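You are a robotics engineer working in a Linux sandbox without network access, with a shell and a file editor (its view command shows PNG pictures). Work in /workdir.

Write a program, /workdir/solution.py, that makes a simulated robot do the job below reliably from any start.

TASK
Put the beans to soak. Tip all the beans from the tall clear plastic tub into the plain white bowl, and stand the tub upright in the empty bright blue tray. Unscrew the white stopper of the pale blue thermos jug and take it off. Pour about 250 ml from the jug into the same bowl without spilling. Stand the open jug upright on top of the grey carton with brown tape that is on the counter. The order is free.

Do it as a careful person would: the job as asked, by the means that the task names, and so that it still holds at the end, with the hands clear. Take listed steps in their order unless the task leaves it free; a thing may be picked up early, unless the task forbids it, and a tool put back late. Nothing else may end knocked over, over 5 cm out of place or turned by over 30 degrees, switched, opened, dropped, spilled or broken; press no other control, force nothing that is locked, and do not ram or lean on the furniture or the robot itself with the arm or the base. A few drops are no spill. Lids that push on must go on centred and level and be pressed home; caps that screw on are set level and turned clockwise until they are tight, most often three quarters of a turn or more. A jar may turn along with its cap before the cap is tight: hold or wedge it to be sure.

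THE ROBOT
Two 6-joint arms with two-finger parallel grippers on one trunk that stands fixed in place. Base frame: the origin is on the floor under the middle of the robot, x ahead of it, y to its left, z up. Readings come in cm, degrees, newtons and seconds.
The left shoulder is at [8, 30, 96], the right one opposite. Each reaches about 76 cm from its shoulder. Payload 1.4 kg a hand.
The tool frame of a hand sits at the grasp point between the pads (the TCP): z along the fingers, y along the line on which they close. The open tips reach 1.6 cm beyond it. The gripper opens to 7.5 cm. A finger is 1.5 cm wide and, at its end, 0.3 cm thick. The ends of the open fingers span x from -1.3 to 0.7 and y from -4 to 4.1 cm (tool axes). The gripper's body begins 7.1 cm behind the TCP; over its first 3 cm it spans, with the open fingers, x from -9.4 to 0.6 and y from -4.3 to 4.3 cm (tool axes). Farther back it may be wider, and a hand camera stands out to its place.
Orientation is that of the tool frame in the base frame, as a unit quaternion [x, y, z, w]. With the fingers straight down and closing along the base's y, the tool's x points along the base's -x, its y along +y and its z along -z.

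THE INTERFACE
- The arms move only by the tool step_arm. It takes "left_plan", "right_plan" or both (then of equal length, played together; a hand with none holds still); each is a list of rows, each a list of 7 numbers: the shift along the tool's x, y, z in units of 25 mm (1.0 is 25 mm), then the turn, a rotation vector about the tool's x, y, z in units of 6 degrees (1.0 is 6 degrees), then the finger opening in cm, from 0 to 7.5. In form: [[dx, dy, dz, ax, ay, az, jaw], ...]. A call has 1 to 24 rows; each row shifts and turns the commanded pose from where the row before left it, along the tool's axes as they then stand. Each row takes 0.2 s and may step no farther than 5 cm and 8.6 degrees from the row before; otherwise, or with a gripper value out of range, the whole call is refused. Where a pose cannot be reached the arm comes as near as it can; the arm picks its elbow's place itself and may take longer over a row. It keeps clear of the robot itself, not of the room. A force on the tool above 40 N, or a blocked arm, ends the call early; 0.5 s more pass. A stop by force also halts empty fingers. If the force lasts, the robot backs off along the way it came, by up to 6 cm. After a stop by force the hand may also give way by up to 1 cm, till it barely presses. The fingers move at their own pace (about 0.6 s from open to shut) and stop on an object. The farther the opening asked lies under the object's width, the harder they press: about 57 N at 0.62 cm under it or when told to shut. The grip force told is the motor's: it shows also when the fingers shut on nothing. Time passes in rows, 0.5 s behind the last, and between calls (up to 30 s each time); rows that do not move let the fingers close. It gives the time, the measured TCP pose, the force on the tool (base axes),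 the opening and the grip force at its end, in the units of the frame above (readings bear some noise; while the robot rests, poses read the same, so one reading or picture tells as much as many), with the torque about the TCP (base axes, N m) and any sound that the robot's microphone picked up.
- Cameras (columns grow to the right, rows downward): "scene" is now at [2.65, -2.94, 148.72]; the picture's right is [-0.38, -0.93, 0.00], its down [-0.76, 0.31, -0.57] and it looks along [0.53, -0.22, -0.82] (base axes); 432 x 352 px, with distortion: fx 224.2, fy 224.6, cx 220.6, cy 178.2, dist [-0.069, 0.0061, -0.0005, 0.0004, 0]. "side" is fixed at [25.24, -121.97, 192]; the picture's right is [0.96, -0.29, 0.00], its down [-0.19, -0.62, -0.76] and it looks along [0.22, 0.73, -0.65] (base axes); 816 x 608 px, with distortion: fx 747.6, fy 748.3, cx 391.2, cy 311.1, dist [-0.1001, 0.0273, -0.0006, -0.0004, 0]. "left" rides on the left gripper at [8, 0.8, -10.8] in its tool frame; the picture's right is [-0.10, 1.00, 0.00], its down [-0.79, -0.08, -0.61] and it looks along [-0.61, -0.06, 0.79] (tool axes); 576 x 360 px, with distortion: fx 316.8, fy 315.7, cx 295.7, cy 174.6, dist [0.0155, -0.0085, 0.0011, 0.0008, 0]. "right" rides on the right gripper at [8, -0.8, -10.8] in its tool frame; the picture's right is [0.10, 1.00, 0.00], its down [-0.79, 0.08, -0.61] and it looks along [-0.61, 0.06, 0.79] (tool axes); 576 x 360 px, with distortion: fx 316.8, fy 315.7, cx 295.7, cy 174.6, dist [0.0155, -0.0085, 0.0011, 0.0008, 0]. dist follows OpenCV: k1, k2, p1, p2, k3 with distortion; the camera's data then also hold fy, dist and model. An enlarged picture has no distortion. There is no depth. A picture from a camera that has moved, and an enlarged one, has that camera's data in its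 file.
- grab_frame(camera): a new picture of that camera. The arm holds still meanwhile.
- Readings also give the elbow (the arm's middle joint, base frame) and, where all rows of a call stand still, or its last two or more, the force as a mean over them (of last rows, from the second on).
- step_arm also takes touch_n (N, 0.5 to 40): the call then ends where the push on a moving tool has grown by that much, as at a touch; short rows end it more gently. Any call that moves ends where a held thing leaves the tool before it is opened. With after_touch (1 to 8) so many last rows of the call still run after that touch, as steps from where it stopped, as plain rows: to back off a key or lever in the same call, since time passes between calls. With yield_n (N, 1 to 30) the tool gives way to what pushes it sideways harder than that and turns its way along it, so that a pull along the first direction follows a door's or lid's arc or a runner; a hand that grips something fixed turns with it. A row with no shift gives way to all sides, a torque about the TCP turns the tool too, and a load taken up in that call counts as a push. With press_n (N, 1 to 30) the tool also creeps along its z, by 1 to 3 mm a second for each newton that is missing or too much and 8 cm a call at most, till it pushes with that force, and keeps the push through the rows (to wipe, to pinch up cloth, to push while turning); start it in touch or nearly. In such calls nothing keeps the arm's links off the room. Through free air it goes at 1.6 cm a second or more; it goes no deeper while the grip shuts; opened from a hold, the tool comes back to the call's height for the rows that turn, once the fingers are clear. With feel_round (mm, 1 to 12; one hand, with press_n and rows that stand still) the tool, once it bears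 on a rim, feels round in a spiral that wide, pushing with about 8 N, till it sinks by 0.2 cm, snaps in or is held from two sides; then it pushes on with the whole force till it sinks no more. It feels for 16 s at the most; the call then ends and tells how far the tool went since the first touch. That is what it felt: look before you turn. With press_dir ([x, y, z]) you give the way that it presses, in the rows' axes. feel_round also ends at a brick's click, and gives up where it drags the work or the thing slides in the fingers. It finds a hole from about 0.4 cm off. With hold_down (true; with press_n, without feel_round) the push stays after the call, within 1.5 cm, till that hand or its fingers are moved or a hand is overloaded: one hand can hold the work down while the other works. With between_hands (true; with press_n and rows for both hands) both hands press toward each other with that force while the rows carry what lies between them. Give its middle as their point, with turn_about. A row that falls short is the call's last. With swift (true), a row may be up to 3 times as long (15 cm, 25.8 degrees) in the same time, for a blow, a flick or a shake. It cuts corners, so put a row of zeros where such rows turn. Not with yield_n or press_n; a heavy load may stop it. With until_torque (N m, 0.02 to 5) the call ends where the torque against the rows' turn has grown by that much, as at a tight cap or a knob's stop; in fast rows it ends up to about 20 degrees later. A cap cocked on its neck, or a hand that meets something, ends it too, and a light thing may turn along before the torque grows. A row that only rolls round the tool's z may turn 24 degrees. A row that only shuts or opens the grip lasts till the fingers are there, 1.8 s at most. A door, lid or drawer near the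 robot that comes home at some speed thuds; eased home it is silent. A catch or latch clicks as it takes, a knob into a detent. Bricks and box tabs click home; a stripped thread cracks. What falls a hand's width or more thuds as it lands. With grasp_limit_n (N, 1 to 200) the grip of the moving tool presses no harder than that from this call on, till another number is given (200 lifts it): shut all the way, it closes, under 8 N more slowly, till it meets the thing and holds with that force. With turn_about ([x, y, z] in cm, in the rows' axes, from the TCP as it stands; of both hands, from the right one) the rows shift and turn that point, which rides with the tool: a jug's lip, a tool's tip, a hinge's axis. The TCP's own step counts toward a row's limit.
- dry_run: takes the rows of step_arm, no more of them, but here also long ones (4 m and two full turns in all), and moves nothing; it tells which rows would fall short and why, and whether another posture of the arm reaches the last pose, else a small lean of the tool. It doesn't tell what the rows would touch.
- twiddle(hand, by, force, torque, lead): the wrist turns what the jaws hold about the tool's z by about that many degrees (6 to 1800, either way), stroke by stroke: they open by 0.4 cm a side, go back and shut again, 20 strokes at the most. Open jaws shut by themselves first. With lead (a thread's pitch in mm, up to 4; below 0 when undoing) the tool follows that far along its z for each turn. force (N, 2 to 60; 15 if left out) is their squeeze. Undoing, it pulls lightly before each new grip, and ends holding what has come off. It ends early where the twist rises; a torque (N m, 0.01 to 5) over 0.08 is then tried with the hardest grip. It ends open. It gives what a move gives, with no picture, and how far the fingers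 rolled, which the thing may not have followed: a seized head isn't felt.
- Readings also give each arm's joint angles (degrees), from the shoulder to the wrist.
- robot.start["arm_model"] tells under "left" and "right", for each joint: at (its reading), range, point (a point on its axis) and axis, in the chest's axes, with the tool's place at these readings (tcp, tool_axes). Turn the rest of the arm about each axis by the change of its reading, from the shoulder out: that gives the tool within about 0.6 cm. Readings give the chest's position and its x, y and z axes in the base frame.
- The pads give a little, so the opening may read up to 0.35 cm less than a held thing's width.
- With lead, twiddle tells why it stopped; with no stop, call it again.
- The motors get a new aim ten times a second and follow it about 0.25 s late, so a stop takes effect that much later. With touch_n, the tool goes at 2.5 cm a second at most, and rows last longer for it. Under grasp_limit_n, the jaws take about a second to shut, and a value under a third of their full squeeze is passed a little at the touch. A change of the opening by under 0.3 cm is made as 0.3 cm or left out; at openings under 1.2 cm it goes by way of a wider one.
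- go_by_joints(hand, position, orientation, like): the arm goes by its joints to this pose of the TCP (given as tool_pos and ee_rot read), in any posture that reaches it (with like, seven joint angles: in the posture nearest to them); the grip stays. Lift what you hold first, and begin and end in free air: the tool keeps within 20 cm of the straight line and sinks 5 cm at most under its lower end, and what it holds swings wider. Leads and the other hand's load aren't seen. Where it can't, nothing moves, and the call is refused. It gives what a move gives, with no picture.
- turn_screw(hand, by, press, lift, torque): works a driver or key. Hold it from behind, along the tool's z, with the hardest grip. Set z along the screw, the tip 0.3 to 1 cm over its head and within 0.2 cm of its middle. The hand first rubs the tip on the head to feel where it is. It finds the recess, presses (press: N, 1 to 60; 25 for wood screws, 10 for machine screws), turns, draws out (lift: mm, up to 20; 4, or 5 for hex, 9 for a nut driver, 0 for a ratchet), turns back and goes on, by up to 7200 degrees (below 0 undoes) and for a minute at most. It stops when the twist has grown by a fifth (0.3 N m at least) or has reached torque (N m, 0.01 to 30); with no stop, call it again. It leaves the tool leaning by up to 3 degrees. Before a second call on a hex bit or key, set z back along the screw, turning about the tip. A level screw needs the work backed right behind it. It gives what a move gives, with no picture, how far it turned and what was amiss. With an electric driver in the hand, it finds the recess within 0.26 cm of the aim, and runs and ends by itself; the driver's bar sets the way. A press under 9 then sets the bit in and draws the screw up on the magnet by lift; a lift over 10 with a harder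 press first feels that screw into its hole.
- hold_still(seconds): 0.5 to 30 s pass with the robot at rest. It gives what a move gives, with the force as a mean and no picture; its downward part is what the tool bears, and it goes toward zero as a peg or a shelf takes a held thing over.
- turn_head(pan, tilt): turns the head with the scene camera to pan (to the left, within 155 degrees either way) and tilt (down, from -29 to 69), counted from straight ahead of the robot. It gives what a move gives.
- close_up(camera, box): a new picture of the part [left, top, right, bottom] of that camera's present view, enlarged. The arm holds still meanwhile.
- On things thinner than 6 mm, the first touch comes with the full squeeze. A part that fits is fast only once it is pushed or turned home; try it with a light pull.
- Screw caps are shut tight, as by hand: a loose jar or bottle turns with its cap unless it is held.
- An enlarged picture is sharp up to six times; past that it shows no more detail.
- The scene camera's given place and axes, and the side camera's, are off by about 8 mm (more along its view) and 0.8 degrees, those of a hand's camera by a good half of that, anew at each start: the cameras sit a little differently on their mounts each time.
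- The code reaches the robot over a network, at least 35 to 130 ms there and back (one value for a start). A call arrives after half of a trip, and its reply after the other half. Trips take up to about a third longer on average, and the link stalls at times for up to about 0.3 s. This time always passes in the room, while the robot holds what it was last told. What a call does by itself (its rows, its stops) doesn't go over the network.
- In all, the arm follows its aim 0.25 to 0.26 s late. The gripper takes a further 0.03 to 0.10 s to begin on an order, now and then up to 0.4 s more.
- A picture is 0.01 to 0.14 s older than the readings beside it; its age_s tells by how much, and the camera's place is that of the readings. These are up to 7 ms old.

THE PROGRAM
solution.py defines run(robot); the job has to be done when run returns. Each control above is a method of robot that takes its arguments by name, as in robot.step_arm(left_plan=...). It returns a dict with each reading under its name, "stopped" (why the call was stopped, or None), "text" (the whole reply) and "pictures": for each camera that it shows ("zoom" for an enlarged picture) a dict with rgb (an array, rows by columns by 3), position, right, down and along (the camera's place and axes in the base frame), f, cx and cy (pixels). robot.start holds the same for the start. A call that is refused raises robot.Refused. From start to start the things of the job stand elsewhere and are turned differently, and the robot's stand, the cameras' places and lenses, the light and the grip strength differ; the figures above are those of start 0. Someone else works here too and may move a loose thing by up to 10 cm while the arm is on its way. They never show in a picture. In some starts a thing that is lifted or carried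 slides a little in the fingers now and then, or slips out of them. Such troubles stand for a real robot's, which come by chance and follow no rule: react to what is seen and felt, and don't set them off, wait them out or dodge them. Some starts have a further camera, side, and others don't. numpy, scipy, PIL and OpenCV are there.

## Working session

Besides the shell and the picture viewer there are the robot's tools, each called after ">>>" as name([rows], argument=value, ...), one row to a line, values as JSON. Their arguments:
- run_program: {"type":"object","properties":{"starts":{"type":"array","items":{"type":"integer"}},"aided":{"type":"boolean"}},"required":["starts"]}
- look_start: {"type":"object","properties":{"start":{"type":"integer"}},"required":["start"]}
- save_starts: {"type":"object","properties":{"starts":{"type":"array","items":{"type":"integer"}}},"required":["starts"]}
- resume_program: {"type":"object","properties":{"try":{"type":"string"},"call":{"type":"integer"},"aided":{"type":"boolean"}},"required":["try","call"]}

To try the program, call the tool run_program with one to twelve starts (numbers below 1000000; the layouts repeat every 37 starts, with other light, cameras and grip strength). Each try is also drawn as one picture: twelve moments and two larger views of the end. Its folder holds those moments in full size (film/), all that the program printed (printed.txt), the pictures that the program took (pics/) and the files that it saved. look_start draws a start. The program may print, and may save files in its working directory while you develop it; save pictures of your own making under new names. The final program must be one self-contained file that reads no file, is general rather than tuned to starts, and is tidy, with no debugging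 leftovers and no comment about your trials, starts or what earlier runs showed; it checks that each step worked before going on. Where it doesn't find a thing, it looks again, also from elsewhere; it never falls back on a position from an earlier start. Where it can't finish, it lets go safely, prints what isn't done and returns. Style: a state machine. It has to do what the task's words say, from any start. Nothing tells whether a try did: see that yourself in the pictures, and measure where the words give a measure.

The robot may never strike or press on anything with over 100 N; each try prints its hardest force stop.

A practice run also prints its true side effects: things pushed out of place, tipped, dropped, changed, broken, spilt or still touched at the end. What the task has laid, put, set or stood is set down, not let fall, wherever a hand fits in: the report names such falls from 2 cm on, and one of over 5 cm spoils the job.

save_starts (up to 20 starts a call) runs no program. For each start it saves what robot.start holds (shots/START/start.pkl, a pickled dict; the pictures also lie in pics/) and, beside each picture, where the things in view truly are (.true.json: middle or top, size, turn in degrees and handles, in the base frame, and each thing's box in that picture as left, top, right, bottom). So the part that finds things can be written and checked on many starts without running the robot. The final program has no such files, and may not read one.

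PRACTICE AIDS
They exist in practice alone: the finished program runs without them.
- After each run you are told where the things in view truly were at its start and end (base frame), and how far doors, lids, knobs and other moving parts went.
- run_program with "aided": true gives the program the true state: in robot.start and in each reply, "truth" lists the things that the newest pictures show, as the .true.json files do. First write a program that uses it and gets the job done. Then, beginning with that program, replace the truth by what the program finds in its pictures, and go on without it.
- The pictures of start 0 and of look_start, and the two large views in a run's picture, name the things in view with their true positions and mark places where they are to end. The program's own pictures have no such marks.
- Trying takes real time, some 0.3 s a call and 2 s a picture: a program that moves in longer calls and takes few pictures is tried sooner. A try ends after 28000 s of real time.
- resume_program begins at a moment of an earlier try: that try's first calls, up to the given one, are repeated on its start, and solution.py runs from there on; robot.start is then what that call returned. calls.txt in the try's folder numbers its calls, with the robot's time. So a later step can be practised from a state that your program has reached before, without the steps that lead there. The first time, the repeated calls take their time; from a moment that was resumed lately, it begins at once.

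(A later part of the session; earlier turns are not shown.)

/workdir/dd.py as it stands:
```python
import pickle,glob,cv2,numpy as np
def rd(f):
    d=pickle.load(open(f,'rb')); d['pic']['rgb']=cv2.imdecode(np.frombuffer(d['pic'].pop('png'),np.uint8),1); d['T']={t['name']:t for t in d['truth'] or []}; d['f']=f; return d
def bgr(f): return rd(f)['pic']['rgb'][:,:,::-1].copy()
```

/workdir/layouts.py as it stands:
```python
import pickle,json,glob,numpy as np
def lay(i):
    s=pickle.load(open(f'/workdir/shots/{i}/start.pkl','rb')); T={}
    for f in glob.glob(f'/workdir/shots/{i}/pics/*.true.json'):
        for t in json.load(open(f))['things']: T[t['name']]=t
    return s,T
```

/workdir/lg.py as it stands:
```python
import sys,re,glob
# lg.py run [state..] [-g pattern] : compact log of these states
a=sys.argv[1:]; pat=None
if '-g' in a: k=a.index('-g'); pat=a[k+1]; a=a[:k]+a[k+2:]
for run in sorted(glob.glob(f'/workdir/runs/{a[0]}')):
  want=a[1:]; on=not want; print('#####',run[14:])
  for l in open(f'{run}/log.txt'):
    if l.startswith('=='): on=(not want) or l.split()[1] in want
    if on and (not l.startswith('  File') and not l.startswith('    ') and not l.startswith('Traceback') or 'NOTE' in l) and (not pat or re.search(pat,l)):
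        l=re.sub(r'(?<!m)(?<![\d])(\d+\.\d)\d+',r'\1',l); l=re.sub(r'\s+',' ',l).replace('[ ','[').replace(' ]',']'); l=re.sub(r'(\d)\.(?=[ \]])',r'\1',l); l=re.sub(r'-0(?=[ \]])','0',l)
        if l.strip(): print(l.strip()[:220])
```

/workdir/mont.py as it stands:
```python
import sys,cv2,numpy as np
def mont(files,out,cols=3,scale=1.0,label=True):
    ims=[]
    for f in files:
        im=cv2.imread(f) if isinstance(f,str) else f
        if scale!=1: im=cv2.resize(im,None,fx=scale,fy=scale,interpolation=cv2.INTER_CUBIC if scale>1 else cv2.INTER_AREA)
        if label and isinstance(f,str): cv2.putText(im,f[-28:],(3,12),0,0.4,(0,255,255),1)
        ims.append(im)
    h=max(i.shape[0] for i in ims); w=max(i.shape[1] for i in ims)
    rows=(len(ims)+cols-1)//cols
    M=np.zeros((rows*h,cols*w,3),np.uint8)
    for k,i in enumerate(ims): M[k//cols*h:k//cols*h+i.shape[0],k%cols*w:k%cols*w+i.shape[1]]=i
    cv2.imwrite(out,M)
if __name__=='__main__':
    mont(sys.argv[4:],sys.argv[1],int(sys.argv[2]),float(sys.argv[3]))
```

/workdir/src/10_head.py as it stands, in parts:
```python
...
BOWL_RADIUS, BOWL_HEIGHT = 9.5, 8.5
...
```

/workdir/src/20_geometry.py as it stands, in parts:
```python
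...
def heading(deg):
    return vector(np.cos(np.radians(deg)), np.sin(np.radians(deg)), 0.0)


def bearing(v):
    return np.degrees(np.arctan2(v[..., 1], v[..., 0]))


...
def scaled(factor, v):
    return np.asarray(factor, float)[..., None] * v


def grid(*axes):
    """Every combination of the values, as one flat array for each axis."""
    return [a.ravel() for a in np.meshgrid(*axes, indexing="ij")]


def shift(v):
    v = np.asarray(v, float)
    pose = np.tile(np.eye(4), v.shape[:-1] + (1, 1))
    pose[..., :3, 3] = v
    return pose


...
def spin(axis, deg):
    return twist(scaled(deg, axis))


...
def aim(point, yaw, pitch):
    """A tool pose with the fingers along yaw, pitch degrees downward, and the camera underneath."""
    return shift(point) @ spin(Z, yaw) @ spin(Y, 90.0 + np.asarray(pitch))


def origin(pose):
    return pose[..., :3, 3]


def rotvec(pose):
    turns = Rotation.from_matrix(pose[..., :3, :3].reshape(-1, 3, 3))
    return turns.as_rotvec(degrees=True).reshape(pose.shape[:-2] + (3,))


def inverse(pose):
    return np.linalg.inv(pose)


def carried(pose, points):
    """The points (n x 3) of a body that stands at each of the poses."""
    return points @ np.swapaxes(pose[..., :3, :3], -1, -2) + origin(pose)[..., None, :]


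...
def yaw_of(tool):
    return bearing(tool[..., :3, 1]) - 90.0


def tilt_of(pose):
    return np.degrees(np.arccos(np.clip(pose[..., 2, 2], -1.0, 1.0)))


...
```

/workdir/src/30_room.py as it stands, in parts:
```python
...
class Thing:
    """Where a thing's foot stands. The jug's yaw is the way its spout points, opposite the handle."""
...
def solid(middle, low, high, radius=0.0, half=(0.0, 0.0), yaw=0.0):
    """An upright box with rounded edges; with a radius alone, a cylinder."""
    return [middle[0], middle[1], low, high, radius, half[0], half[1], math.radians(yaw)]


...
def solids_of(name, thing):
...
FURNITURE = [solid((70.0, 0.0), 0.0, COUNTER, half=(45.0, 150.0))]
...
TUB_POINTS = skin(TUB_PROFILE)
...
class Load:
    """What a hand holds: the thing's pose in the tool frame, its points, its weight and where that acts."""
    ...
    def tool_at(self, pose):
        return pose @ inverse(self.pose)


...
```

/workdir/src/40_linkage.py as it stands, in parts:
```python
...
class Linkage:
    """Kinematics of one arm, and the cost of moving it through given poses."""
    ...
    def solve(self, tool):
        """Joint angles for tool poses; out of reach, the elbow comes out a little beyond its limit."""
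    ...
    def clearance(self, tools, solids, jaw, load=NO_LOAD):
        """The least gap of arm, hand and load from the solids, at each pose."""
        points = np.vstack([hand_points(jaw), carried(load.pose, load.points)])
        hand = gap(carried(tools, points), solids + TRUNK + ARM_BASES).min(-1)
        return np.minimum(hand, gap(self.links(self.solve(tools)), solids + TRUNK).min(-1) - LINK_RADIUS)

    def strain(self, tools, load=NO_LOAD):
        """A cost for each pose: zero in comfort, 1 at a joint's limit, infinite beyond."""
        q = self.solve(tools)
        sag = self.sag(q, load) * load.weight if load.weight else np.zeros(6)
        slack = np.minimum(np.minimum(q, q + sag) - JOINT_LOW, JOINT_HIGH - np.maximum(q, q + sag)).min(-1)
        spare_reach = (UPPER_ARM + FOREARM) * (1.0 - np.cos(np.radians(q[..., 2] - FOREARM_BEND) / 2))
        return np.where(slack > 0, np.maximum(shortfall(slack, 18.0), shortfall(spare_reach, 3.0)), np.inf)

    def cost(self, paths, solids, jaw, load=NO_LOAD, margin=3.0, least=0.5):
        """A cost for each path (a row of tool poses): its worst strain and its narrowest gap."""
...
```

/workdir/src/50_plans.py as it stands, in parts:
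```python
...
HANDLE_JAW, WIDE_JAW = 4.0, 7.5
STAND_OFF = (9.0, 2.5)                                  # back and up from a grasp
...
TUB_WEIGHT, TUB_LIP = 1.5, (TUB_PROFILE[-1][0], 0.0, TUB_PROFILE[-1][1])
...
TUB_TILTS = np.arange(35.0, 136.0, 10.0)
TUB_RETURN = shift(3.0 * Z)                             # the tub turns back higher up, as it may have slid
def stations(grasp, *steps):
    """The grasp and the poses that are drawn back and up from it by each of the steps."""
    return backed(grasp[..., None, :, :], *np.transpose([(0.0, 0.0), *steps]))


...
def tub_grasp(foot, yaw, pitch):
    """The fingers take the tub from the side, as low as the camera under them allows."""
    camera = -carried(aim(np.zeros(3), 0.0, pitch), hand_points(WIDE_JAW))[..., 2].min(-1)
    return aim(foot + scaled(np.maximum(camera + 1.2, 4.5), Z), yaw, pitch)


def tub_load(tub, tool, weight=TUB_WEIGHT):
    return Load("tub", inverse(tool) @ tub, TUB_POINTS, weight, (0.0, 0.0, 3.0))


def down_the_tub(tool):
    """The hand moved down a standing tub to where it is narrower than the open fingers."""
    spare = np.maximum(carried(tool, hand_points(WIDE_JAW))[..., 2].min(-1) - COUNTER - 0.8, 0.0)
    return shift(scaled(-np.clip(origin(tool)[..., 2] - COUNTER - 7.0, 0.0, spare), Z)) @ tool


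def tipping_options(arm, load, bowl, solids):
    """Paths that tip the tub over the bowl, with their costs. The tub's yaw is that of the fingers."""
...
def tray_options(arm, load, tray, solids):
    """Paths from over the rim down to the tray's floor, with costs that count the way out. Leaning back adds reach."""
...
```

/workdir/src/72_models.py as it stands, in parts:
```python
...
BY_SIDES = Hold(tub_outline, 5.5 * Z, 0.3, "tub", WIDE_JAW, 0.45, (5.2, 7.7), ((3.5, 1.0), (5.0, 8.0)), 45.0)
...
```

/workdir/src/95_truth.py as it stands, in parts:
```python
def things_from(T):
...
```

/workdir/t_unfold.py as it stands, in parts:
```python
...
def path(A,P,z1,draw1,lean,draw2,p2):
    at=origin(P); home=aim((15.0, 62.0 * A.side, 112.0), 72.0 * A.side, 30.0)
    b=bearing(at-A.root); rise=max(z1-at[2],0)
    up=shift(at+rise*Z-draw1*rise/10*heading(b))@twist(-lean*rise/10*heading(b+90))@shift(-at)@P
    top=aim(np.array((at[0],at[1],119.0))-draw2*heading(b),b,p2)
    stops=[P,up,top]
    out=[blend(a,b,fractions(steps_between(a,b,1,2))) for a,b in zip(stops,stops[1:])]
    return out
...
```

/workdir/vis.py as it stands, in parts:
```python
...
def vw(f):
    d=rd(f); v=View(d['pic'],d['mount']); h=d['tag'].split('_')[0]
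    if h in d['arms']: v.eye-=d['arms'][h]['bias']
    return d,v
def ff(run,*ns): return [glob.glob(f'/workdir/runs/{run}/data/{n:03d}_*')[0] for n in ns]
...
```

```bash
cd /workdir && cat > /tmp/t97.py <<'E'
import sys; sys.path.insert(0,'/workdir')
from vis import *
run='035_start97'
d,v=vw(ff(run,127)[0])
th={n:Thing(*t) for n,t in d['things'].items()}
d0,_=vw(ff(run,122)[0]); tub=Thing(*d0['things']['tub'])
print({n:(t.at,round(t.yaw)) for n,t in th.items()}, d['clutter'])
sol=[s for n,t in th.items() for s in solids_of(n,t)]+d['clutter']
solt=[s for n,t in th.items() if n!='tray' for s in solids_of(n,t)]+d['clutter']
for hand in ('left','right'):
    arm=Linkage(hand)
    for pitch in (23.,27.,32.):
        yw=np.arange(-90.0, 91.0, 7.5)
        grasps = tub_grasp(tub.at, bearing(tub.at - arm.root) + yw, pitch)
        paths = stations(grasps, (4.5, 0.0), STAND_OFF, (0.0, 6.0))
        costs = arm.cost(paths, sol, WIDE_JAW, margin=4.0, least=1.0)
        load = tub_load(shift(tub.at), tub_grasp(tub.at, 0.0, pitch))
        tools,c=tipping_options(arm,load,th['bowl'],sol)
        print(hand,pitch,'grasp %.2f'%costs.min(),yw[costs.argmin()],'tip %.2f n%d'%(c.min(),np.isfinite(c).sum()),'tray %.2f'%tray_options(arm,load,th['tray'],solt)[1].min())
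        if np.isfinite(c.min()):
            q=arm.solve(tools[c.argmin()]); print('    ',q.min(0).round(),q.max(0).round())
E
python /tmp/t97.py; python lg.py '035_start70' | grep -B6 -A3 MOVED | cut -c1-200 | head -60; grep MOVED runs/035*/log.txt | cut -c1-170
```

```text
{'bowl': (array([ 53.4 , -15.38,  85.  ]), 160), 'tray': (array([80.15, -7.1 , 85.  ]), 10), 'carton': (array([71.45, 27.72, 85.  ]), 100), 'stopper': (array([ 39.81, -44.48,  85.  ]), -70), 'jug': (array([70.98, 27.84, 94.  ]), -34)} [[np.float64(55.42345984142086), np.float64(-71.07658397732644), 85.0, 107.0, 3.5, 5.5, 0.0, -0.9424777960769379], [np.float64(61.59583361626827), np.float64(-71.3805169263724), 85.0, 107.0, 3.5, 5.5, 0.0, -0.8901179185171081], [np.float64(67.26576524377475), np.float64(-70.48184689268352), 85.0, 107.0, 3.5, 5.5, 0.0, -0.8377580409572782], [np.float64(74.40903575833798), np.float64(-70.59376659098581), 85.0, 107.0, 3.5, 5.5, 0.0, -0.7853981633974483], [np.float64(81.72856431480963), np.float64(-70.14180214001118), 85.0, 107.0, 3.5, 5.5, 0.0, -0.7330382858376184], [np.float64(89.961559361407), np.float64(-69.73765187886302), 85.0, 107.0, 3.5, 5.5, 0.0, -0.6806784082777885], [np.float64(93.4992440153024), np.float64(-65.12725147679558), 85.0, 107.0, 3.5, 5.5, 0.0, -0.6283185307179586], [np.float64(72.46934421120801), np.float64(-44.54348934356328), 85.0, 107.0, 3.5, 5.5, 0.0, -0.5759586531581288], [np.float64(73.84641534622276), np.float64(-40.38308847233105), 85.0, 107.0, 3.5, 5.5, 0.0, -0.5235987755982988], [np.float64(75.86988609894102), np.float64(-36.65631895123435), 85.0, 107.0, 3.5, 5.5, 0.0, -0.47123889803846897], [np.float64(80.4361760816617), np.float64(-34.048966490698284), 85.0, 107.0, 3.5, 5.5, 0.0, -0.4188790204786391], [np.float64(76.07020261041453), np.float64(89.48869709522059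), 85.0, 107.0, 3.5, 5.5, 0.0, 0.8901179185171081]]
left 23.0 grasp 0.00 -15.0 tip 2.71 n4 tray 2.67
     [  36.   49.   45.  -77.   50. -106.] [ 38.  66.  77.   3.  66. -40.]
left 27.0 grasp 0.00 -15.0 tip 2.65 n2 tray 3.47
     [  38.   48.   49.  -77.   65. -114.] [ 40.  64.  78.   4.  82. -38.]
left 32.0 grasp 0.00 -15.0 tip inf n0 tray 5.03
right 23.0 grasp 0.00 37.5 tip 1.24 n6 tray 9.62
     [  5.  28.  53.  56.  63. -72.] [ 36.  51.  70.  75. 163. -65.]
right 27.0 grasp 0.00 37.5 tip 1.43 n4 tray 11.17
     [  5.  30.  52.  57.  67. -72.] [ 35.  52.  69.  77. 167. -66.]
right 32.0 grasp 0.00 37.5 tip inf n0 tray 14.93
runs/035_start103/log.txt:     MOVED 209 blue tray [ 79.7 -11.4  85.3] -> [ 79.7 -11.4  88.7] t 0
runs/035_start42/log.txt:     MOVED 213 blue tray [ 79.  -19.   85.3] -> [ 79.  -19.   88.7] t 0
runs/035_start42/log.txt:     MOVED 335 bean tub [ 37.6 -44.5  90.5] -> [ 38.3 -45.9  90.5] t 0
runs/035_start44/log.txt:     MOVED 290 blue tray [ 87.2 -15.1  85.3] -> [ 87.2 -15.1  88.7] t 0
runs/035_start47/log.txt:     MOVED 2 large preserved egg [55.  85.3 92.5] -> [48.8 80.4 92.5] t 0
runs/035_start47/log.txt:     MOVED 274 blue tray [ 79.  -19.   85.3] -> [ 79.  -19.   88.7] t 0
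runs/035_start51/log.txt:     MOVED 478 bean tub [ 37.  -28.8  90.5] -> [ 37.7 -27.7  90.5] t 0
runs/035_start51/log.txt:     MOVED 482 bean tub [ 37.7 -27.7  90.5] -> [ 38.  -27.   90.5] t 0
runs/035_start58/log.txt:     MOVED 455 blue tray [84.1 17.5 85.3] -> [84.1 17.5 88.7] t 0
runs/035_start58/log.txt:     MOVED 572 bean tub [ 48.6 -14.5  90.5] -> [ 49.1 -15.2  90.5] t 0
runs/035_start59/log.txt:     MOVED 279 blue tray [ 79.8 -14.1  85.3] -> [ 79.8 -14.1  88.7] t 0
runs/035_start59/log.txt:     MOVED 390 large preserved egg [48.8 80.4 92.5] -> [49.3 85.8 92.5] t 0
runs/035_start59/log.txt:     MOVED 391 large preserved egg [49.3 85.8 92.5] -> [48.8 80.4 92.5] t 0
runs/035_start59/log.txt:     MOVED 452 bean tub [ 71.9 -20.8  90.8] -> [ 71.4 -20.7  90.8] t 0
runs/035_start63/log.txt:     MOVED 40 blue tray [84.  -5.6 85.3] -> [84.  -5.6 88.7] t 0
runs/035_start63/log.txt:     MOVED 570 bean tub [ 74.5 -10.6  90.8] -> [ 73.5 -10.7  90.8] t 0
runs/035_start70/log.txt:     MOVED 186 blue tray [ 82.  -13.3  85.3] -> [ 82.  -13.3  88.7] t 0
runs/035_start70/log.txt:     MOVED 474 bean tub [ 43.6 -52.7  90.5] -> [ 44.1 -52.8  90.5] t 0
runs/035_start70/log.txt:     MOVED 515 blue tray [ 82.  -13.3  88.7] -> [ 81.5 -13.3  88.8] t 0
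runs/035_start70/log.txt:     MOVED 516 blue tray [ 81.5 -13.3  88.8] -> [ 80.8 -13.3  88.7] t 0
runs/035_start70/log.txt:     MOVED 524 bean tub [ 73.1 -17.2  90.8] -> [ 72.6 -18.   90.8] t 0
runs/035_start70/log.txt:     MOVED 524 noodle bowl [ 42.6 -18.5  89.2] -> [ 41.2 -18.6  89.2] t 0
runs/035_start74/log.txt:     MOVED 33 small preserved egg [53.7 71.7 87.2] -> [48.5 76.8 87.2] t 0
runs/035_start74/log.txt:     MOVED 184 blue tray [ 86.9 -23.8  85.3] -> [ 86.9 -23.8  88.7] t 0
runs/035_start74/log.txt:     MOVED 327 large preserved egg [49.7 81.2 92.5] -> [48.8 70.4 92.5] t 0
runs/035_start74/log.txt:     MOVED 327 small preserved egg [48.5 76.8 87.2] -> [53.7 71.7 87.2] t 0
runs/035_start74/log.txt:     MOVED 340 large preserved egg [48.8 70.4 92.5] -> [49.7 81.2 92.5] t 0
runs/035_start74/log.txt:     MOVED 552 bean tub [ 80.  -25.4  90.8] -> [ 79.5 -25.7  90.8] t 0
runs/035_start74/log.txt:     MOVED 552 large preserved egg [49.7 81.2 92.5] -> [49.3 75.8 92.5] t 0
runs/035_start74/log.txt:     MOVED 553 large preserved egg [49.3 75.8 92.5] -> [49.7 81.2 92.5] t 0
runs/035_start75/log.txt:     MOVED 2 small preserved egg [53.7 71.7 87.2] -> [48.5 76.8 87.2] t 0
runs/035_start75/log.txt:     MOVED 213 blue tray [ 87.9 -25.4  85.3] -> [ 87.9 -25.4  88.7] t 0
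runs/035_start75/log.txt:     MOVED 348 bean tub [ 50.7 -47.7  90.5] -> [ 51.3 -47.9  90.5] t 0
runs/035_start75/log.txt:     MOVED 348 large preserved egg [49.7 81.2 92.5] -> [49.3 75.8 92.5] t 0
runs/035_start75/log.txt:     MOVED 361 large preserved egg [49.3 75.8 92.5] -> [49.7 81.2 92.5] t 0
runs/035_start75/log.txt:     MOVED 379 large preserved egg [49.7 81.2 92.5] -> [49.3 75.8 92.5] t 0
runs/035_start75/log.txt:     MOVED 392 bean tub [ 79.8 -33.   90.9] -> [ 79.3 -32.8  90.8] t 0
runs/035_start75/log.txt:     MOVED 395 large preserved egg [49.3 75.8 92.5] -> [49.7 81.2 92.5] t 0
runs/035_start97/log.txt:     MOVED 88 thermos jug [39.9 22.2 97.2] -> [39.4 22.3 97.1] t 0
runs/035_start97/log.txt:     MOVED 286 blue tray [79.4 -7.  85.3] -> [79.4 -7.  88.7] t 0
```

```bash
cd /workdir && cat layouts.py | head -20; grep -h -A1 "== tip_beans" runs/03[045]*/log.txt | grep sight | sed 's/.*rot \[/[/; s/\].*/]/' | tr -s ' ' | tr '\n' ' '; python lg.py '035_start70' place_tub | cut -c1-190; cat fake.py | head -70
```

```text
import pickle,json,glob,numpy as np
def lay(i):
    s=pickle.load(open(f'/workdir/shots/{i}/start.pkl','rb')); T={}
    for f in glob.glob(f'/workdir/shots/{i}/pics/*.true.json'):
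        for t in json.load(open(f))['things']: T[t['name']]=t
    return s,T
[ 3. -0. 1.] [-2. 2. 1.] [-2. -3. -0.] [-3. 1. -2.] [-2. -0. 2.] [-2. -2. -1.] [-3. 3. 0.] [ 3. -1. 3.] [ 1. -2. 1.] [-0. -1. 0.] [-5. -2. -2.] [-4. 1. -2.] [-0. -1. -0.] [-1. -3. -0.] [-5. -3. 0.] [ 3. -5. -0.] [-1. -3. 0.] [ 0. -5. 0.] [-0. -3. 0.] [-2. -5. 0.] [-1. 0. 0.] [ 6. -7. -0.] [-2. -0. 0.] [ 2. -2. 0.] [ 5. -3. -0.] [-3. -4. 0.] [-2. -1. 0.] [-0. -1. -0.] [-3. -4. 0.] [-1. -3. -0.] [ 1. -3. 0.] [-1. -7. -0.] [ 3. -1. -0.] [-2. -5. 0.] [ 2. -7. -0.] [-0. -0. -0.] [0. 1. 0.] [ 1. -5. 0.] [ 1. -3. -0.] [-0. -0. -0.] [ 1. -10. 0.] ##### 035_start70
== place_tub 501 t514 real 2815
#152 inspect tray m0.89 [83.2 -14.7 85] y87 t1.1 guess [0.1 0 0] t0.0 true [82 -13.3 85] y87 tNone
[504 521] r travel at [73.8 -17.3 101.1] err [-0.3 0.3 -0.4] [0 1 0] W 0.3 op 7.3 F 40
[505 522] r settle at [74.1 -17.7 101.7] err [0 -0.1 0.1] [0 0 0] W 0.3 op 7.3 F 40
#153 sight tub m0.40 off [0.9 -0.2 0] rot [2 -16 1] bias [0.2 0.7 3] tub [76.1, -16.5, 101.7] y-160 t26
#154 inspect tray m0.52 [83.8 -14.8 84.6] y86 t1.3 guess [0.7 0 -0.4] t0.0 true [82 -13.3 85] y87 t0
#156 inspect tray m0.53 [83.9 -14.7 84.5] y86 t1.5 guess [0.8 0 -0.5] t0.0 true [82 -13.3 85] y87 t0
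#157 inspect tray m0.40 [72.8 -12.9 83.3] y81 t1.4 guess [-1.3 0.3 -1.7] t0.0 true [82 -13.3 85] y87 t0
#158 inspect tray m0.41 [84.5 -8.8 84.3] y87 t1.7 guess [1.4 -4.6 -0.7] t0.0 true [82 -13.3 85] y87 t0
[512 526] r glide at [74 -17.7 95.5] err [-0.5 -0.3 -0.5] [0 0 0] W 0.3 op 7.3 F 41
[520 534] r land at [74.1 -17.8 92.4] err [0.1 0 0.1] [0 0 0] W 0.0 op 7.3 F 41
[521 535] r relax at [74.3 -17.7 92.8] err [0.2 0.1 0.4] [0 -1 0] W 0.0 op 7.3 F 41
[522 536] r release at [74.1 -17.7 93] err [0 0.1 0.6] [0 -1 0] W 0.0 op 7.4 F 0
[523 537] r glide at [74.2 -17.8 91.9] err [0 0 -0.1] [0 0 0] W 0.0 op 7.4 F 0
[524 538] r glide at [71.7 -17.6 94.7] err [1.1 -0.1 1.7] [1 -4 0] W 0.0 op 7.4 F 0
[525 540] r glide at [68.9 -17.5 98.6] err [-0.2 -0.1 -1.4] [0 2 0] W 0.0 op 7.4 F 0
[526 542] r set_jaw at [69.1 -17.4 99.3] err [-0.1 -0.1 -0.7] [0 1 0] W 0.0 op 5.5 F 0
[527 547] r travel at [14.9 -62.2 112.2] err [-0.1 -0.2 0.2] [0 0 0] W 0.0 op 5.5 F 0
[528 548] r hop at [15 -62 112] err [0 0 0] [0 0 0] W 0.0 op 5.5 F 0
#159 beans_in_bowl True m0.92 tilt 120.0/120.4
"""kinematic stand-in robot for catching plain bugs"""
import sys,os,numpy as np,pickle
from layouts import lay
os.makedirs('/tmp/fk/'+sys.argv[1],exist_ok=True); os.chdir('/tmp/fk/'+sys.argv[1])
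exec(open('/workdir/solution.py').read())
class Robot:
    class Refused(Exception): pass
    def __init__(s,i):
        s.fin=0; s.start,s.T=lay(i); s.t=0; s.p={}
        for h in('left','right'):
            T=shift(s.start[h+'_tool_pos']); T[:3,:3]=Rotation.from_quat(s.start[h+'_ee_rot']).as_matrix(); s.p[h]=T
        s.j={'left':7.5,'right':7.5}
    def rep(s):
        r=dict(t=s.t,stopped=None,truth=list(s.T.values()))
        for h,T in s.p.items():
            a=JOB[0].arms[h=="right"]; T=a.goal if a.load.weight>4 or s.fin else a.command
            r.update({h+'_tool_pos':(origin(T)+a.bias).tolist(),h+'_ee_rot':Rotation.from_matrix(T[:3,:3]).as_quat().tolist(),h+'_opening':s.j[h],h+'_wrist_force':[0,0,0],h+'_finger_force':0.})
        return r
    def step_arm(s,left_plan=None,right_plan=None,**k):
        h='left' if left_plan else 'right'; rows=left_plan or right_plan; assert len(rows)<=24
        for r in rows:
            assert np.linalg.norm(r[:3])<=2 and np.linalg.norm(r[3:6])<=8.6/6; s.t+=.2; s.j[h]=r[6]
        s.t+=.6; return s.rep()
    def go_by_joints(s,hand,position,orientation,like):
        s.t+=.9; s.pend=hand; r=s.rep(); f=sys._getframe(2); T=f.f_locals['goal']; a=f.f_locals['self']
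        r.update({hand+'_tool_pos':(origin(T)+a.bias).tolist(),hand+'_ee_rot':Rotation.from_matrix(T[:3,:3]).as_quat().tolist()}); return r
    def turn_head(s,pan,tilt): return s.rep()
    def hold_still(s,seconds): s.t+=seconds; return s.rep()
    def grab_frame(s,camera): return dict(pictures={camera:s.start['pictures'][camera]},truth=list(s.T.values()))
    def close_up(s,camera,box): return dict(pictures={'zoom':s.start['pictures'][camera]},truth=list(s.T.values()))
r=Robot(int(sys.argv[1])); TH=things_from(r.T)
def ffit(self,model,pose,*a,**k):
    LAST['fit']=(pose,.9); return pose,.9
View.fit=ffit
NAME=lambda look:look.outline.__name__[:-8].split('_')[-1]
Eyes.search=lambda self,look,places:(JOB[0].things.get(NAME(look)) or TH[NAME(look)]).pose
Eyes.scan=lambda self,look,places:(None,0.)
Arm.check_grip=lambda s:None; Arm.laden=property(lambda s:bool(s.load.name)); BY_KNOB.openings=(-1,9); Job.tub_in_tray=lambda s:within(s.things['tray'],TRAY_FLOOR,s.things['tub'].at)
def face(self,p): self.glance()
_chart=Eyes.chart
def chart(self,things):
    _chart(self,things); k=r.T.get('kettle switch'); k=np.array(k.get('centre',k.get('top'))) if k else np.array([61.6,-60,0])
    self.clutter=[solid((k[0]+11,k[1]+1.9),85,107,10.), solid((60,k[1]-35),85,107,1.,(30,5))]
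Eyes.chart=chart; Eyes.bare=lambda self,at,r:np.ones(len(at),bool)
Eyes.is_open=lambda self,j:'stopper' in JOB[0].things
W=[0]
def wi(self,b): W[0]=max(W[0],(tilt_of(JOB[0].holder.held)-89)*30); return W[0]
Eyes.water_in=wi; Eyes.beans_in_tub=lambda s,t:False; Eyes.beans_in_bowl=lambda s,t:True
Job.stopper_rise=lambda s,a:3. if s.unscrewed>560 else 0.
Job.pinch_knob=lambda s,a:a.set_jaw(0.)
keep=lambda *a,**k:0
t0=time.time(); run(r); print(sys.argv[1],JOB[0].holder.hand,'sim %.0f calls %d cpu %.0f'%(r.t,LAST['n'],time.time()-t0),JOB[0].visits[JOB[0].turn_jug])
```

```bash
cd /workdir && cat > /tmp/tt.py <<'E'
import sys; sys.path.insert(0,'/workdir')
from vis import *
def pouring2(arm, load, lip, spot, yaw, roll, tilts, solids, jaw, margin):
    vessel = shift(spot) @ spin(Z, yaw) @ spin(Y, tilts) @ shift(np.negative(lip)) @ spin(Z, roll)
    tools = load.tool_at(vessel)
    hopeful = np.isfinite(arm.strain(tools[:, [0, len(tilts) // 2, -1]])).all(-1)
    for _ in range(5):
        tools[hopeful, :, 2, 3] += np.maximum(margin - arm.clearance(tools[hopeful], solids, jaw, load), 0.0)
    return tools
def tipping2(arm, load, bowl, solids, DS=(-40.,0.,40.), DR=(-40.,0.,40.)):
    swing, roll, veer, twirl = grid(np.arange(-130.0, 131.0, 13.0), np.arange(-105.0, 106.0, 15.0), DS, DR)
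    t = np.linspace(-0.5, 0.5, len(TUB_TILTS))
    rolls = roll[:, None] + scaled(twirl, t)
    yaws = bearing(bowl.at - arm.root) + swing[:, None] + scaled(veer, t) - rolls
    spots = bowl.at + (BOWL_HEIGHT + 1.5) * Z - 1.5 * heading(yaws)
    margins = np.interp(TUB_TILTS, (55.0, 95.0), (5.0, 2.7))
    tools = pouring2(arm, load, TUB_LIP, spots, yaws, rolls, TUB_TILTS, solids + FURNITURE, WIDE_JAW, margins)
    fall = carried(tools @ load.pose, load.points)[..., 2].min(-1)[:, TUB_TILTS >= 90.0].mean(-1) - spots[:, 0, 2]
    costs = arm.cost(np.concatenate([tools, TUB_RETURN @ tools], 1), solids + FURNITURE, WIDE_JAW, load, margin=1.5)
    return tools, costs + fall / 4.0 + abs(roll) / 200.0, (swing,roll,veer,twirl,fall)
if __name__=='__main__':
  for i in map(int,sys.argv[1:]):
    s,T=lay(i); th=things_from(T); tub=th.pop('tub'); th['jug']=Thing(th['carton'].at+9*Z,-60.)
    k=T.get('kettle switch'); k=np.array(k.get('centre',k.get('top'))) if k else np.array([61.6,-60,0])
    cl=[solid((k[0]+11,k[1]+1.9),85,107,10.), solid((60,k[1]-35),85,107,1.,(30,5))]
    sol=[s for n,t in th.items() for s in solids_of(n,t)]+cl
    for hand in ('left','right'):
        arm=Linkage(hand); o=''
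        for pitch in (23.,30.,37.):
            load = tub_load(shift(tub.at), tub_grasp(tub.at, 0.0, 25.)); load.pose=inverse(aim(origin(tub_grasp(tub.at,0.,25.)),0.,pitch))@shift(tub.at)
            c=tipping_options(arm,load,th['bowl'],sol)[1]
            t0=time.time(); _,c2,p=tipping2(arm,load,th['bowl'],sol); b=c2.argmin()
            o+=' | %.1f n%d -> %.1f n%d s%d r%d v%d t%d f%.1f'%(c.min(),np.isfinite(c).sum(),c2.min(),np.isfinite(c2).sum(),*[x[b] for x in p])
        print(i,hand[0],o,'%.1fs'%(time.time()-t0))
E
python /tmp/tt.py 23 33 0 1 21 26
```

```text
23 l  | 2.5 n4 -> 2.4 n14 s-13 r105 v-40 t0 f6.3 | 2.7 n2 -> 2.6 n8 s-13 r105 v-40 t0 f6.4 | inf n0 -> inf n0 s-130 r-105 v-40 t-40 f0.2 0.2s
23 r  | 1.0 n6 -> 0.7 n29 s-39 r30 v-40 t0 f2.2 | 1.8 n2 -> 1.3 n12 s-65 r45 v0 t-40 f3.2 | inf n0 -> 2.0 n2 s65 r-45 v0 t40 f4.0 0.2s
33 l  | 3.0 n2 -> 1.6 n8 s-52 r45 v-40 t-40 f2.3 | inf n0 -> 2.4 n2 s-52 r105 v-40 t-40 f5.8 | inf n0 -> inf n0 s-130 r-105 v-40 t-40 f0.2 0.2s
33 r  | 0.8 n10 -> 0.5 n54 s-78 r30 v-40 t-40 f1.4 | 1.2 n4 -> 0.8 n22 s78 r-30 v40 t40 f2.0 | 2.1 n2 -> 1.4 n6 s78 r-30 v40 t40 f2.9 0.2s
0 l  | inf n0 -> inf n0 s-130 r-105 v-40 t-40 f0.2 | inf n0 -> inf n0 s-130 r-105 v-40 t-40 f0.2 | inf n0 -> inf n0 s-130 r-105 v-40 t-40 f0.2 0.1s
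0 r  | 0.9 n10 -> 0.6 n46 s-78 r30 v-40 t-40 f1.4 | 1.2 n4 -> 0.8 n22 s-78 r30 v-40 t-40 f2.0 | 1.9 n2 -> 2.0 n4 s-39 r30 v-40 t0 f3.8 0.2s
1 l  | inf n0 -> inf n0 s-130 r-105 v-40 t-40 f0.2 | inf n0 -> inf n0 s-130 r-105 v-40 t-40 f0.2 | inf n0 -> inf n0 s-130 r-105 v-40 t-40 f0.2 0.2s
1 r  | 0.9 n10 -> 0.6 n44 s-78 r30 v-40 t-40 f1.4 | 1.3 n4 -> 0.9 n22 s-78 r30 v-40 t-40 f2.0 | 1.9 n2 -> 1.9 n4 s-39 r30 v-40 t0 f3.8 0.2s
21 l  | 0.9 n8 -> 0.7 n34 s-78 r30 v-40 t-40 f1.4 | 1.9 n2 -> 1.1 n16 s39 r-30 v40 t0 f2.9 | inf n0 -> 2.0 n2 s65 r-45 v0 t40 f4.0 0.2s
21 r  | 3.1 n2 -> 1.6 n8 s-52 r45 v-40 t-40 f2.3 | inf n0 -> 2.4 n2 s-52 r105 v-40 t-40 f5.8 | inf n0 -> inf n0 s-130 r-105 v-40 t-40 f0.2 0.2s
26 l  | 1.2 n2 -> 1.3 n18 s39 r-60 v0 t40 f3.5 | 1.9 n2 -> 1.8 n6 s39 r-60 v0 t40 f4.2 | inf n0 -> inf n0 s-130 r-105 v-40 t-40 f0.2 0.2s
26 r  | 1.1 n6 -> 0.8 n32 s39 r-30 v40 t0 f2.2 | 1.8 n2 -> 1.3 n12 s-65 r45 v0 t-40 f3.2 | inf n0 -> 2.0 n2 s-65 r45 v0 t-40 f4.0 0.2s
```

```bash
cd /workdir && cat > /tmp/tt.py <<'E'
import sys; sys.path.insert(0,'/workdir')
from vis import *
def pouring2(arm, load, lip, spot, yaw, roll, tilts, solids, jaw, margin):
    vessel = shift(spot[:,None]) @ spin(Z, yaw[:,None]) @ spin(Y, tilts) @ shift(np.negative(lip)) @ spin(Z, roll)
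    tools = load.tool_at(vessel)
    hopeful = np.isfinite(arm.strain(tools[:, 5]))
    for _ in range(5):
        tools[hopeful, :, 2, 3] += np.maximum(margin - arm.clearance(tools[hopeful], solids, jaw, load), 0.0)
    return tools
def tipping2(arm, load, bowl, solids, DR=(-80.,-40.,0.,40.,80.), ENDS=(135.,125.,117.)):
    swing, roll, twirl, end = grid(np.arange(-130.0, 131.0, 10.0), np.arange(-105.0, 106.0, 15.0), DR, ENDS)
    t = np.linspace(0., 1., len(TUB_TILTS))
    rolls = roll[:, None] + scaled(twirl, t-0.5)
    yaws = bearing(bowl.at - arm.root) + swing - roll
    spots = bowl.at + (BOWL_HEIGHT + 1.5) * Z - 1.5 * heading(yaws)
    margins = np.interp(TUB_TILTS, (55.0, 95.0), (5.0, 2.7))
    tools = pouring2(arm, load, TUB_LIP, spots, yaws, rolls, np.minimum(TUB_TILTS,end[:,None]), solids + FURNITURE, WIDE_JAW, margins)
    fall = carried(tools @ load.pose, load.points)[..., 2].min(-1)[:, TUB_TILTS >= 90.0].mean(-1) - spots[:, 2]
    costs = arm.cost(np.concatenate([tools, TUB_RETURN @ tools], 1), solids + FURNITURE, WIDE_JAW, load, margin=1.5)
    return tools, costs + fall / 4.0 + abs(roll) / 200.0+abs(twirl)/200, (swing,roll,twirl,end,fall)
if __name__=='__main__':
  for i in map(int,sys.argv[1:]):
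    s,T=lay(i); th=things_from(T); tub=th.pop('tub'); th['jug']=Thing(th['carton'].at+9*Z,-60.)
    k=T.get('kettle switch'); k=np.array(k.get('centre',k.get('top'))) if k else np.array([61.6,-60,0])
    cl=[solid((k[0]+11,k[1]+1.9),85,107,10.), solid((60,k[1]-35),85,107,1.,(30,5))]
    sol=[s for n,t in th.items() for s in solids_of(n,t)]+cl
    for hand in ('left','right'):
        arm=Linkage(hand)
        for pitch in (23.,30.,37.):
            load = tub_load(shift(tub.at), tub_grasp(tub.at, 0.0, 25.)); load.pose=inverse(aim(origin(tub_grasp(tub.at,0.,25.)),0.,pitch))@shift(tub.at)
            c=tipping_options(arm,load,th['bowl'],sol)[1]
            t0=time.time(); _,c2,p=tipping2(arm,load,th['bowl'],sol); o='%.1f n%d'%(c.min(),np.isfinite(c).sum())
            for e in (135,125,117):
                c3=np.where(p[3]==e,c2,np.inf); b=c3.argmin()
                o+=' | %.1f n%d s%d r%d t%d e%d f%.1f'%(c3.min(),np.isfinite(c3).sum(),*[x[b] for x in p]) if np.isfinite(c3.min()) else ' | -'
            print(i,hand[0],pitch,o,'%.1fs'%(time.time()-t0))
E
python /tmp/tt.py 23 33 26
```

```text
23 l 23.0 2.5 n4 | 2.5 n8 s-30 r105 t0 e135 f6.3 | 2.2 n14 s20 r-105 t0 e125 f6.2 | 2.0 n40 s-20 r105 t0 e117 f5.8 2.0s
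23 l 30.0 2.7 n2 | 2.7 n2 s20 r-105 t0 e135 f6.4 | 2.5 n6 s20 r-105 t0 e125 f6.2 | 2.2 n16 s-10 r105 t0 e117 f5.7 1.9s
23 l 37.0 inf n0 | - | - | 2.8 n4 s20 r-105 t40 e117 f5.2 1.8s
23 r 23.0 1.0 n6 | 0.7 n29 s-70 r30 t-40 e135 f1.4 | 0.7 n58 s-70 r30 t-40 e125 f1.2 | 0.7 n104 s70 r-30 t40 e117 f1.2 2.5s
23 r 30.0 1.8 n2 | 1.0 n19 s70 r-30 t40 e135 f2.0 | 0.8 n34 s-70 r30 t-40 e125 f1.7 | 0.7 n76 s70 r-30 t40 e117 f1.5 2.7s
23 r 37.0 inf n0 | 1.7 n4 s70 r-30 t40 e135 f2.9 | 1.1 n18 s70 r-30 t40 e125 f2.7 | 1.0 n42 s70 r-30 t40 e117 f2.4 2.7s
33 l 23.0 3.0 n2 | 2.3 n12 s-60 r105 t-40 e135 f5.7 | 1.8 n24 s-10 r60 t0 e125 f4.3 | 1.5 n66 s-10 r60 t0 e117 f4.2 2.3s
33 l 30.0 inf n0 | 2.6 n6 s-60 r105 t-40 e135 f5.8 | 2.3 n16 s-60 r105 t-40 e125 f5.5 | 1.8 n46 s-30 r60 t-40 e117 f3.9 2.3s
33 l 37.0 inf n0 | 2.7 n4 s-50 r105 t-40 e135 f5.8 | 2.4 n10 s-50 r105 t-40 e125 f5.6 | 2.2 n30 s-50 r105 t-40 e117 f5.2 2.2s
33 r 23.0 0.8 n10 | 0.7 n50 s-70 r30 t-40 e135 f1.4 | 0.7 n74 s-70 r30 t-40 e125 f1.2 | 0.6 n122 s-50 r30 t0 e117 f1.8 3.0s
33 r 30.0 1.2 n4 | 1.0 n22 s80 r-30 t40 e135 f2.0 | 0.8 n50 s-70 r30 t-40 e125 f1.7 | 0.7 n88 s70 r-30 t40 e117 f1.5 3.1s
33 r 37.0 2.1 n2 | 1.7 n12 s-100 r15 t-40 e135 f2.0 | 1.1 n30 s-70 r30 t-40 e125 f2.7 | 0.9 n66 s-70 r30 t-40 e117 f2.4 2.7s
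26 l 23.0 1.2 n2 | 1.2 n18 s-30 r45 t0 e135 f3.2 | 1.0 n38 s-30 r45 t0 e125 f3.1 | 0.9 n78 s-50 r45 t-40 e117 f1.9 2.3s
26 l 30.0 1.9 n2 | 1.8 n12 s60 r-45 t80 e135 f2.3 | 1.3 n32 s-50 r45 t-40 e125 f3.0 | 1.1 n62 s-50 r45 t-40 e117 f2.8 2.6s
26 l 37.0 inf n0 | 1.9 n6 s60 r-45 t80 e135 f3.2 | 1.8 n14 s-50 r45 t-40 e125 f3.8 | 1.3 n36 s-50 r45 t-40 e117 f3.6 2.6s
26 r 23.0 1.1 n6 | 0.7 n30 s-70 r30 t-40 e135 f1.4 | 0.7 n58 s-70 r30 t-40 e125 f1.2 | 0.8 n100 s-70 r30 t-40 e117 f1.2 2.4s
26 r 30.0 1.8 n2 | 1.0 n20 s-70 r30 t-40 e135 f2.0 | 0.8 n32 s-70 r30 t-40 e125 f1.7 | 0.8 n74 s-70 r30 t-40 e117 f1.5 2.7s
26 r 37.0 inf n0 | 1.7 n4 s-70 r30 t-40 e135 f2.9 | 1.3 n18 s-70 r30 t-40 e125 f2.7 | 1.2 n50 s-70 r30 t-40 e117 f2.4 2.7s
```

```bash
cd /workdir && cat > /tmp/tt2.py <<'E'
import sys; sys.path.insert(0,'/workdir'); sys.path.insert(0,'/tmp')
from tt import *
for i in map(int,sys.argv[1:]):
    s,T=lay(i); th=things_from(T); tub=th.pop('tub'); th['jug']=Thing(th['carton'].at+9*Z,-60.)
    k=T.get('kettle switch'); k=np.array(k.get('centre',k.get('top'))) if k else np.array([61.6,-60,0])
    cl=[solid((k[0]+11,k[1]+1.9),85,107,10.), solid((60,k[1]-35),85,107,1.,(30,5))]
    sol=[s for n,t in th.items() for s in solids_of(n,t)]+cl
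    solt=[s for n,t in th.items() if n!='tray' for s in solids_of(n,t)]+cl
    o='%2d'%i
    for hand in ('left','right'):
        arm=Linkage(hand); best=(np.inf,' | %s -'%hand[0])
        for pitch in (23.,27.,32.):
            grasps = tub_grasp(tub.at, bearing(tub.at - arm.root) + np.arange(-90.0, 91.0, 7.5), pitch)
            g = arm.cost(stations(grasps, (4.5, 0.0), STAND_OFF, (0.0, 6.0)), sol, WIDE_JAW, margin=4.0, least=1.0).min()
            if not np.isfinite(g): continue
            load = tub_load(shift(tub.at), tub_grasp(tub.at, 0.0, pitch))
            _,c2,p=tipping2(arm,load,th['bowl'],sol,(-40.,0.,40.),(135.,)); b=c2.argmin()
            paths,c=tray_options(arm,load,th['tray'],solt); pth=paths[c.argmin()]
            whole=np.concatenate([pth, stations(down_the_tub(pth[-1]), *BY_SIDES.way_out)])
            tot=g+c2.min()+c.min()+(32-pitch)/15
            txt=' | %s p%d g%.1f tip %.1f f%.1f r%d tray %.1f room %.1f/%.1f'%(hand[0],pitch,g,c2.min(),p[4][b],p[1][b],c.min(),arm.clearance(whole,solt,WIDE_JAW).min(),arm.clearance(whole,solids_of('tray',th['tray']),WIDE_JAW).min())
            if tot<best[0] or best[0]==np.inf and np.isfinite(c.min()): best=(tot,txt)
        o+=best[1]
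    print(o,flush=True)
E
(seq 0 36 | xargs -P 2 -n5 python /tmp/tt2.py) | sort -n
```

```text
 0 | l - | r p23 g0.0 tip 0.7 f1.5 r30 tray 1.6 room 5.5/1.8
 1 | l - | r p23 g0.0 tip 0.7 f1.5 r30 tray 3.6 room 4.0/2.2
 2 | l - | r p23 g0.0 tip 0.8 f1.5 r30 tray 0.3 room 4.8/1.6
 3 | l - | r p23 g0.0 tip 0.8 f1.5 r-30 tray 1.0 room 5.4/1.3
 4 | l - | r p27 g0.0 tip 0.8 f1.5 r30 tray 0.8 room 5.7/1.0
 5 | l - | r p27 g0.0 tip 0.8 f1.5 r30 tray 0.8 room 5.8/1.0
 6 | l - | r p23 g0.0 tip 0.8 f1.5 r30 tray 0.4 room 6.3/1.7
 7 | l - | r p23 g0.0 tip 0.7 f1.5 r30 tray 5.5 room 2.0/1.3
 8 | l - | r p23 g0.0 tip 0.8 f1.5 r-30 tray 2.1 room 3.4/1.0
 9 | l - | r p23 g0.0 tip 0.7 f1.5 r30 tray 4.1 room 2.9/0.5
10 | l - | r p23 g0.0 tip 0.7 f1.5 r30 tray 0.2 room 5.1/1.5
11 | l - | r p23 g0.0 tip 0.8 f1.5 r-30 tray 7.4 room 1.3/0.4
12 | l - | r p27 g0.0 tip 0.8 f1.5 r30 tray 0.1 room 6.3/1.9
13 | l - | r p23 g0.0 tip 0.7 f1.5 r30 tray 0.9 room 4.3/1.5
14 | l p23 g0.0 tip 1.2 f1.5 r30 tray 2.6 room 7.4/0.9 | r p23 g0.0 tip 0.7 f1.5 r-30 tray 0.7 room 5.7/1.4
15 | l - | r p23 g0.0 tip 0.8 f1.5 r30 tray 2.1 room 4.7/0.7
16 | l - | r p23 g0.4 tip 0.8 f1.5 r30 tray 2.2 room 4.5/1.6
17 | l - | r p23 g0.0 tip 0.7 f1.5 r30 tray 10.4 room -0.1/0.5
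18 | l p23 g0.7 tip 1.1 f1.5 r30 tray 4.7 room 4.0/1.6 | r p23 g0.0 tip 0.7 f1.5 r30 tray 1.1 room 6.4/1.6
19 | l - | r p23 g0.0 tip 1.1 f1.5 r30 tray 2.0 room 5.4/1.4
20 | l p23 g0.0 tip 0.8 f1.5 r30 tray 0.9 room 5.4/1.2 | r p23 g0.0 tip 0.8 f1.5 r30 tray 2.2 room 6.0/1.3
21 | l p23 g0.0 tip 0.7 f1.5 r30 tray 1.5 room 5.2/1.6 | r -
22 | l - | r p23 g0.0 tip 0.8 f1.5 r30 tray 0.2 room 4.9/1.6
23 | l p23 g0.0 tip 2.5 f6.6 r105 tray 2.4 room 5.1/0.7 | r p23 g0.0 tip 0.8 f1.5 r-30 tray 9.0 room 1.9/1.1
24 | l - | r p27 g0.0 tip 0.8 f1.5 r30 tray 1.0 room 5.1/0.9
25 | l - | r p23 g0.0 tip 0.7 f1.5 r-30 tray 1.6 room 3.6/1.2
26 | l - | r p23 g0.0 tip 0.8 f1.5 r30 tray 1.9 room 6.9/1.3
27 | l - | r p23 g0.0 tip 0.8 f1.5 r-30 tray 0.2 room 6.1/1.5
28 | l - | r p23 g0.0 tip 0.7 f1.5 r30 tray 0.4 room 6.3/1.7
29 | l - | r p23 g0.0 tip 0.7 f1.5 r30 tray 2.7 room 3.1/0.7
30 | l - | r p23 g0.0 tip 0.7 f1.5 r-30 tray 1.8 room 3.9/0.8
31 | l - | r p27 g0.0 tip 0.8 f1.5 r30 tray 1.7 room 6.4/0.5
32 | l - | r p23 g0.0 tip 0.8 f1.5 r30 tray 12.1 room 0.1/0.6
33 | l - | r p23 g0.0 tip 0.8 f1.5 r30 tray 0.6 room 4.8/1.8
34 | l - | r p23 g0.0 tip 0.7 f1.5 r30 tray 1.4 room 5.5/1.4
35 | l - | r p23 g0.0 tip 0.7 f1.5 r30 tray 2.8 room 4.2/0.7
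36 | l - | r p23 g0.0 tip 0.7 f1.5 r30 tray 0.6 room 5.1/1.7
```

```bash
cd /workdir && cat > /tmp/t70.py <<'E'
import sys; sys.path.insert(0,'/workdir')
from vis import *
run='035_start70'
d,v=vw(ff(run,153)[0])
th={n:Thing(*t) for n,t in d['things'].items()}; a=d['arms']['right']
print({n:(t.at,round(t.yaw)) for n,t in th.items()}); print(a['bias'], origin(a['pose']), yaw_of(a['pose']), tilt_of(a['pose'])-90, 'load',origin(a['load']), rotvec(a['load']@tub_grasp(np.zeros(3),0.,23.)))
arm=Linkage('right'); arm.root=arm.root-a['bias']
d2,_=vw(ff(run,152)[0])
for L in (d2['arms']['right']['load'],a['load']):
  load=Load('tub',L,TUB_POINTS,0.3,(0,0,3.))
  solt=[s for n,t in th.items() if n!='tray' for s in solids_of(n,t)]+d['clutter']
  paths,c=tray_options(arm,load,th['tray'],solt); pth=paths[c.argmin()]
  whole=np.concatenate([pth, stations(down_the_tub(pth[-1]), *BY_SIDES.way_out)])
  print(c.min(), origin(whole), tilt_of(whole)-90, arm.clearance(whole,solt,WIDE_JAW), arm.clearance(whole,solids_of('tray',th['tray']),WIDE_JAW), arm.solve(whole).round())
E
python /tmp/t70.py; python lg.py '035_start70' take_tub tip_beans check_beans -g 'sight|==' | cut -c1-170; grep -E "^(51[0-9]|52[0-6])" runs/035_start70/calls.txt | cut -c1-150
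```

```text
{'bowl': (array([ 43.27, -19.58,  85.  ]), 155), 'tray': (array([ 83.09, -14.75,  85.  ]), 86), 'carton': (array([70.64, 27.86, 85.  ]), 167), 'stopper': (array([ 39.27, -41.78,  85.  ]), -21), 'jug': (array([68.22, 28.07, 94.  ]), -53)}
[0.18 0.73 3.05] [ 74.15 -17.66 101.68] -4.294816417891084 0.3449322509362105 load [ 5.4  -0.15  2.07] [ 0.53 -1.59 -0.5 ]
2.767075787883842 [[ 74.17 -17.59 101.55]
 [ 75.14 -17.67  95.76]
 [ 75.74 -17.72  93.04]
 [ 75.74 -17.72  93.04]
 [ 72.25 -17.46  94.04]
 [ 70.75 -17.35 101.04]] [ 0.58 10.58 16.58 16.58 16.58 16.58] [4.53 3.64 3.13 3.13 3.77 3.83] [2.59 3.14 1.85 1.85 2.04 8.02] [[ 15.  48.  66. -23. 109.   1.]
 [ 15.  54.  58. -11. 108.   4.]
 [ 14.  60.  48.  -1. 107.   6.]
 [ 14.  60.  48.  -1. 107.   6.]
 [ 15.  49.  66.  -8. 109.   6.]
 [ 16.  43.  60.   4. 109.   7.]]
2.767075787883842 [[ 74.17 -17.59 101.55]
 [ 75.14 -17.67  95.76]
 [ 75.74 -17.72  93.04]
 [ 75.74 -17.72  93.04]
 [ 72.25 -17.46  94.04]
 [ 70.75 -17.35 101.04]] [ 0.58 10.58 16.58 16.58 16.58 16.58] [4.53 3.64 3.13 3.13 3.77 3.83] [2.59 3.14 1.85 1.85 2.04 8.02] [[ 15.  48.  66. -23. 109.   1.]
 [ 15.  54.  58. -11. 108.   4.]
 [ 14.  60.  48.  -1. 107.   6.]
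 [ 14.  60.  48.  -1. 107.   6.]
 [ 15.  49.  66.  -8. 109.   6.]
 [ 16.  43.  60.   4. 109.   7.]]
##### 035_start70
== take_tub 463 t448 real 2596
#143 sight tub m0.43 off [-1.8 1.8 2.2] rot [1 1 2] bias [0 0 0] tub [43.6, -52.7, 90.5] y173 t0 stopper [38.6, -42.7, 87.3] y161 t0
#144 sight tub m0.33 off [-0.1 1 0.3] rot [-3 1 0] bias [-0.7 1.3 1.3] tub [43.6, -52.7, 90.5] y173 t0 stopper [38.6, -42.7, 87.3] y161 t0
#145 sight tub m0.38 off [0.7 -0.2 0.8] rot [-2 -8 1] bias [-0.5 2.4 1.7] tub [44.1, -52.8, 90.5] y-179 t0 stopper [38.6, -42.7, 87.3] y161 t0
#146 sight tub m0.38 off [0.3 -0.1 0.6] rot [-2 -5 -1] bias [0.2 2 2.5] tub [44.3, -52.9, 90.5] y-176 t0 stopper [38.6, -42.7, 87.3] y161 t0
== tip_beans 484 t472 real 2641
#147 sight tub m0.39 off [0.2 0.1 0.2] rot [-1 -7 0] bias [0.2 0.7 3] tub [44.1, -52.7, 94.6] y-175 t1 stopper [38.6, -42.7, 87.3] y161 t0
#148 sight tub m0.47 off [-0.3 0.1 1.1] rot [-1 -2 1] bias [0.2 0.7 3] tub [45.7, -29.5, 104.8] y-87 t44 stopper [38.6, -42.7, 87.3] y161 t0
== check_beans 497 t507 real 2790
#150 sight tub m0.33 off [0.2 0 0] rot [-1 6 -3] bias [0.2 0.7 3] tub [39.0, -18.9, 115.3] y-152 t39 stopper [38.6, -42.7, 87.3] y161 t0
510 523.5 s close_up
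511 524.0 s close_up
512 526.3 s step_arm
513 527.3 s step_arm
514 528.0 s go_by_joints
515 528.8 s go_by_joints
516 530.4 s step_arm
517 531.3 s step_arm
518 532.3 s step_arm
519 533.1 s go_by_joints
520 533.9 s go_by_joints
521 534.7 s go_by_joints
522 535.9 s step_arm
523 536.6 s step_arm
524 538.0 s step_arm
525 540.2 s step_arm
526 541.7 s step_arm
```

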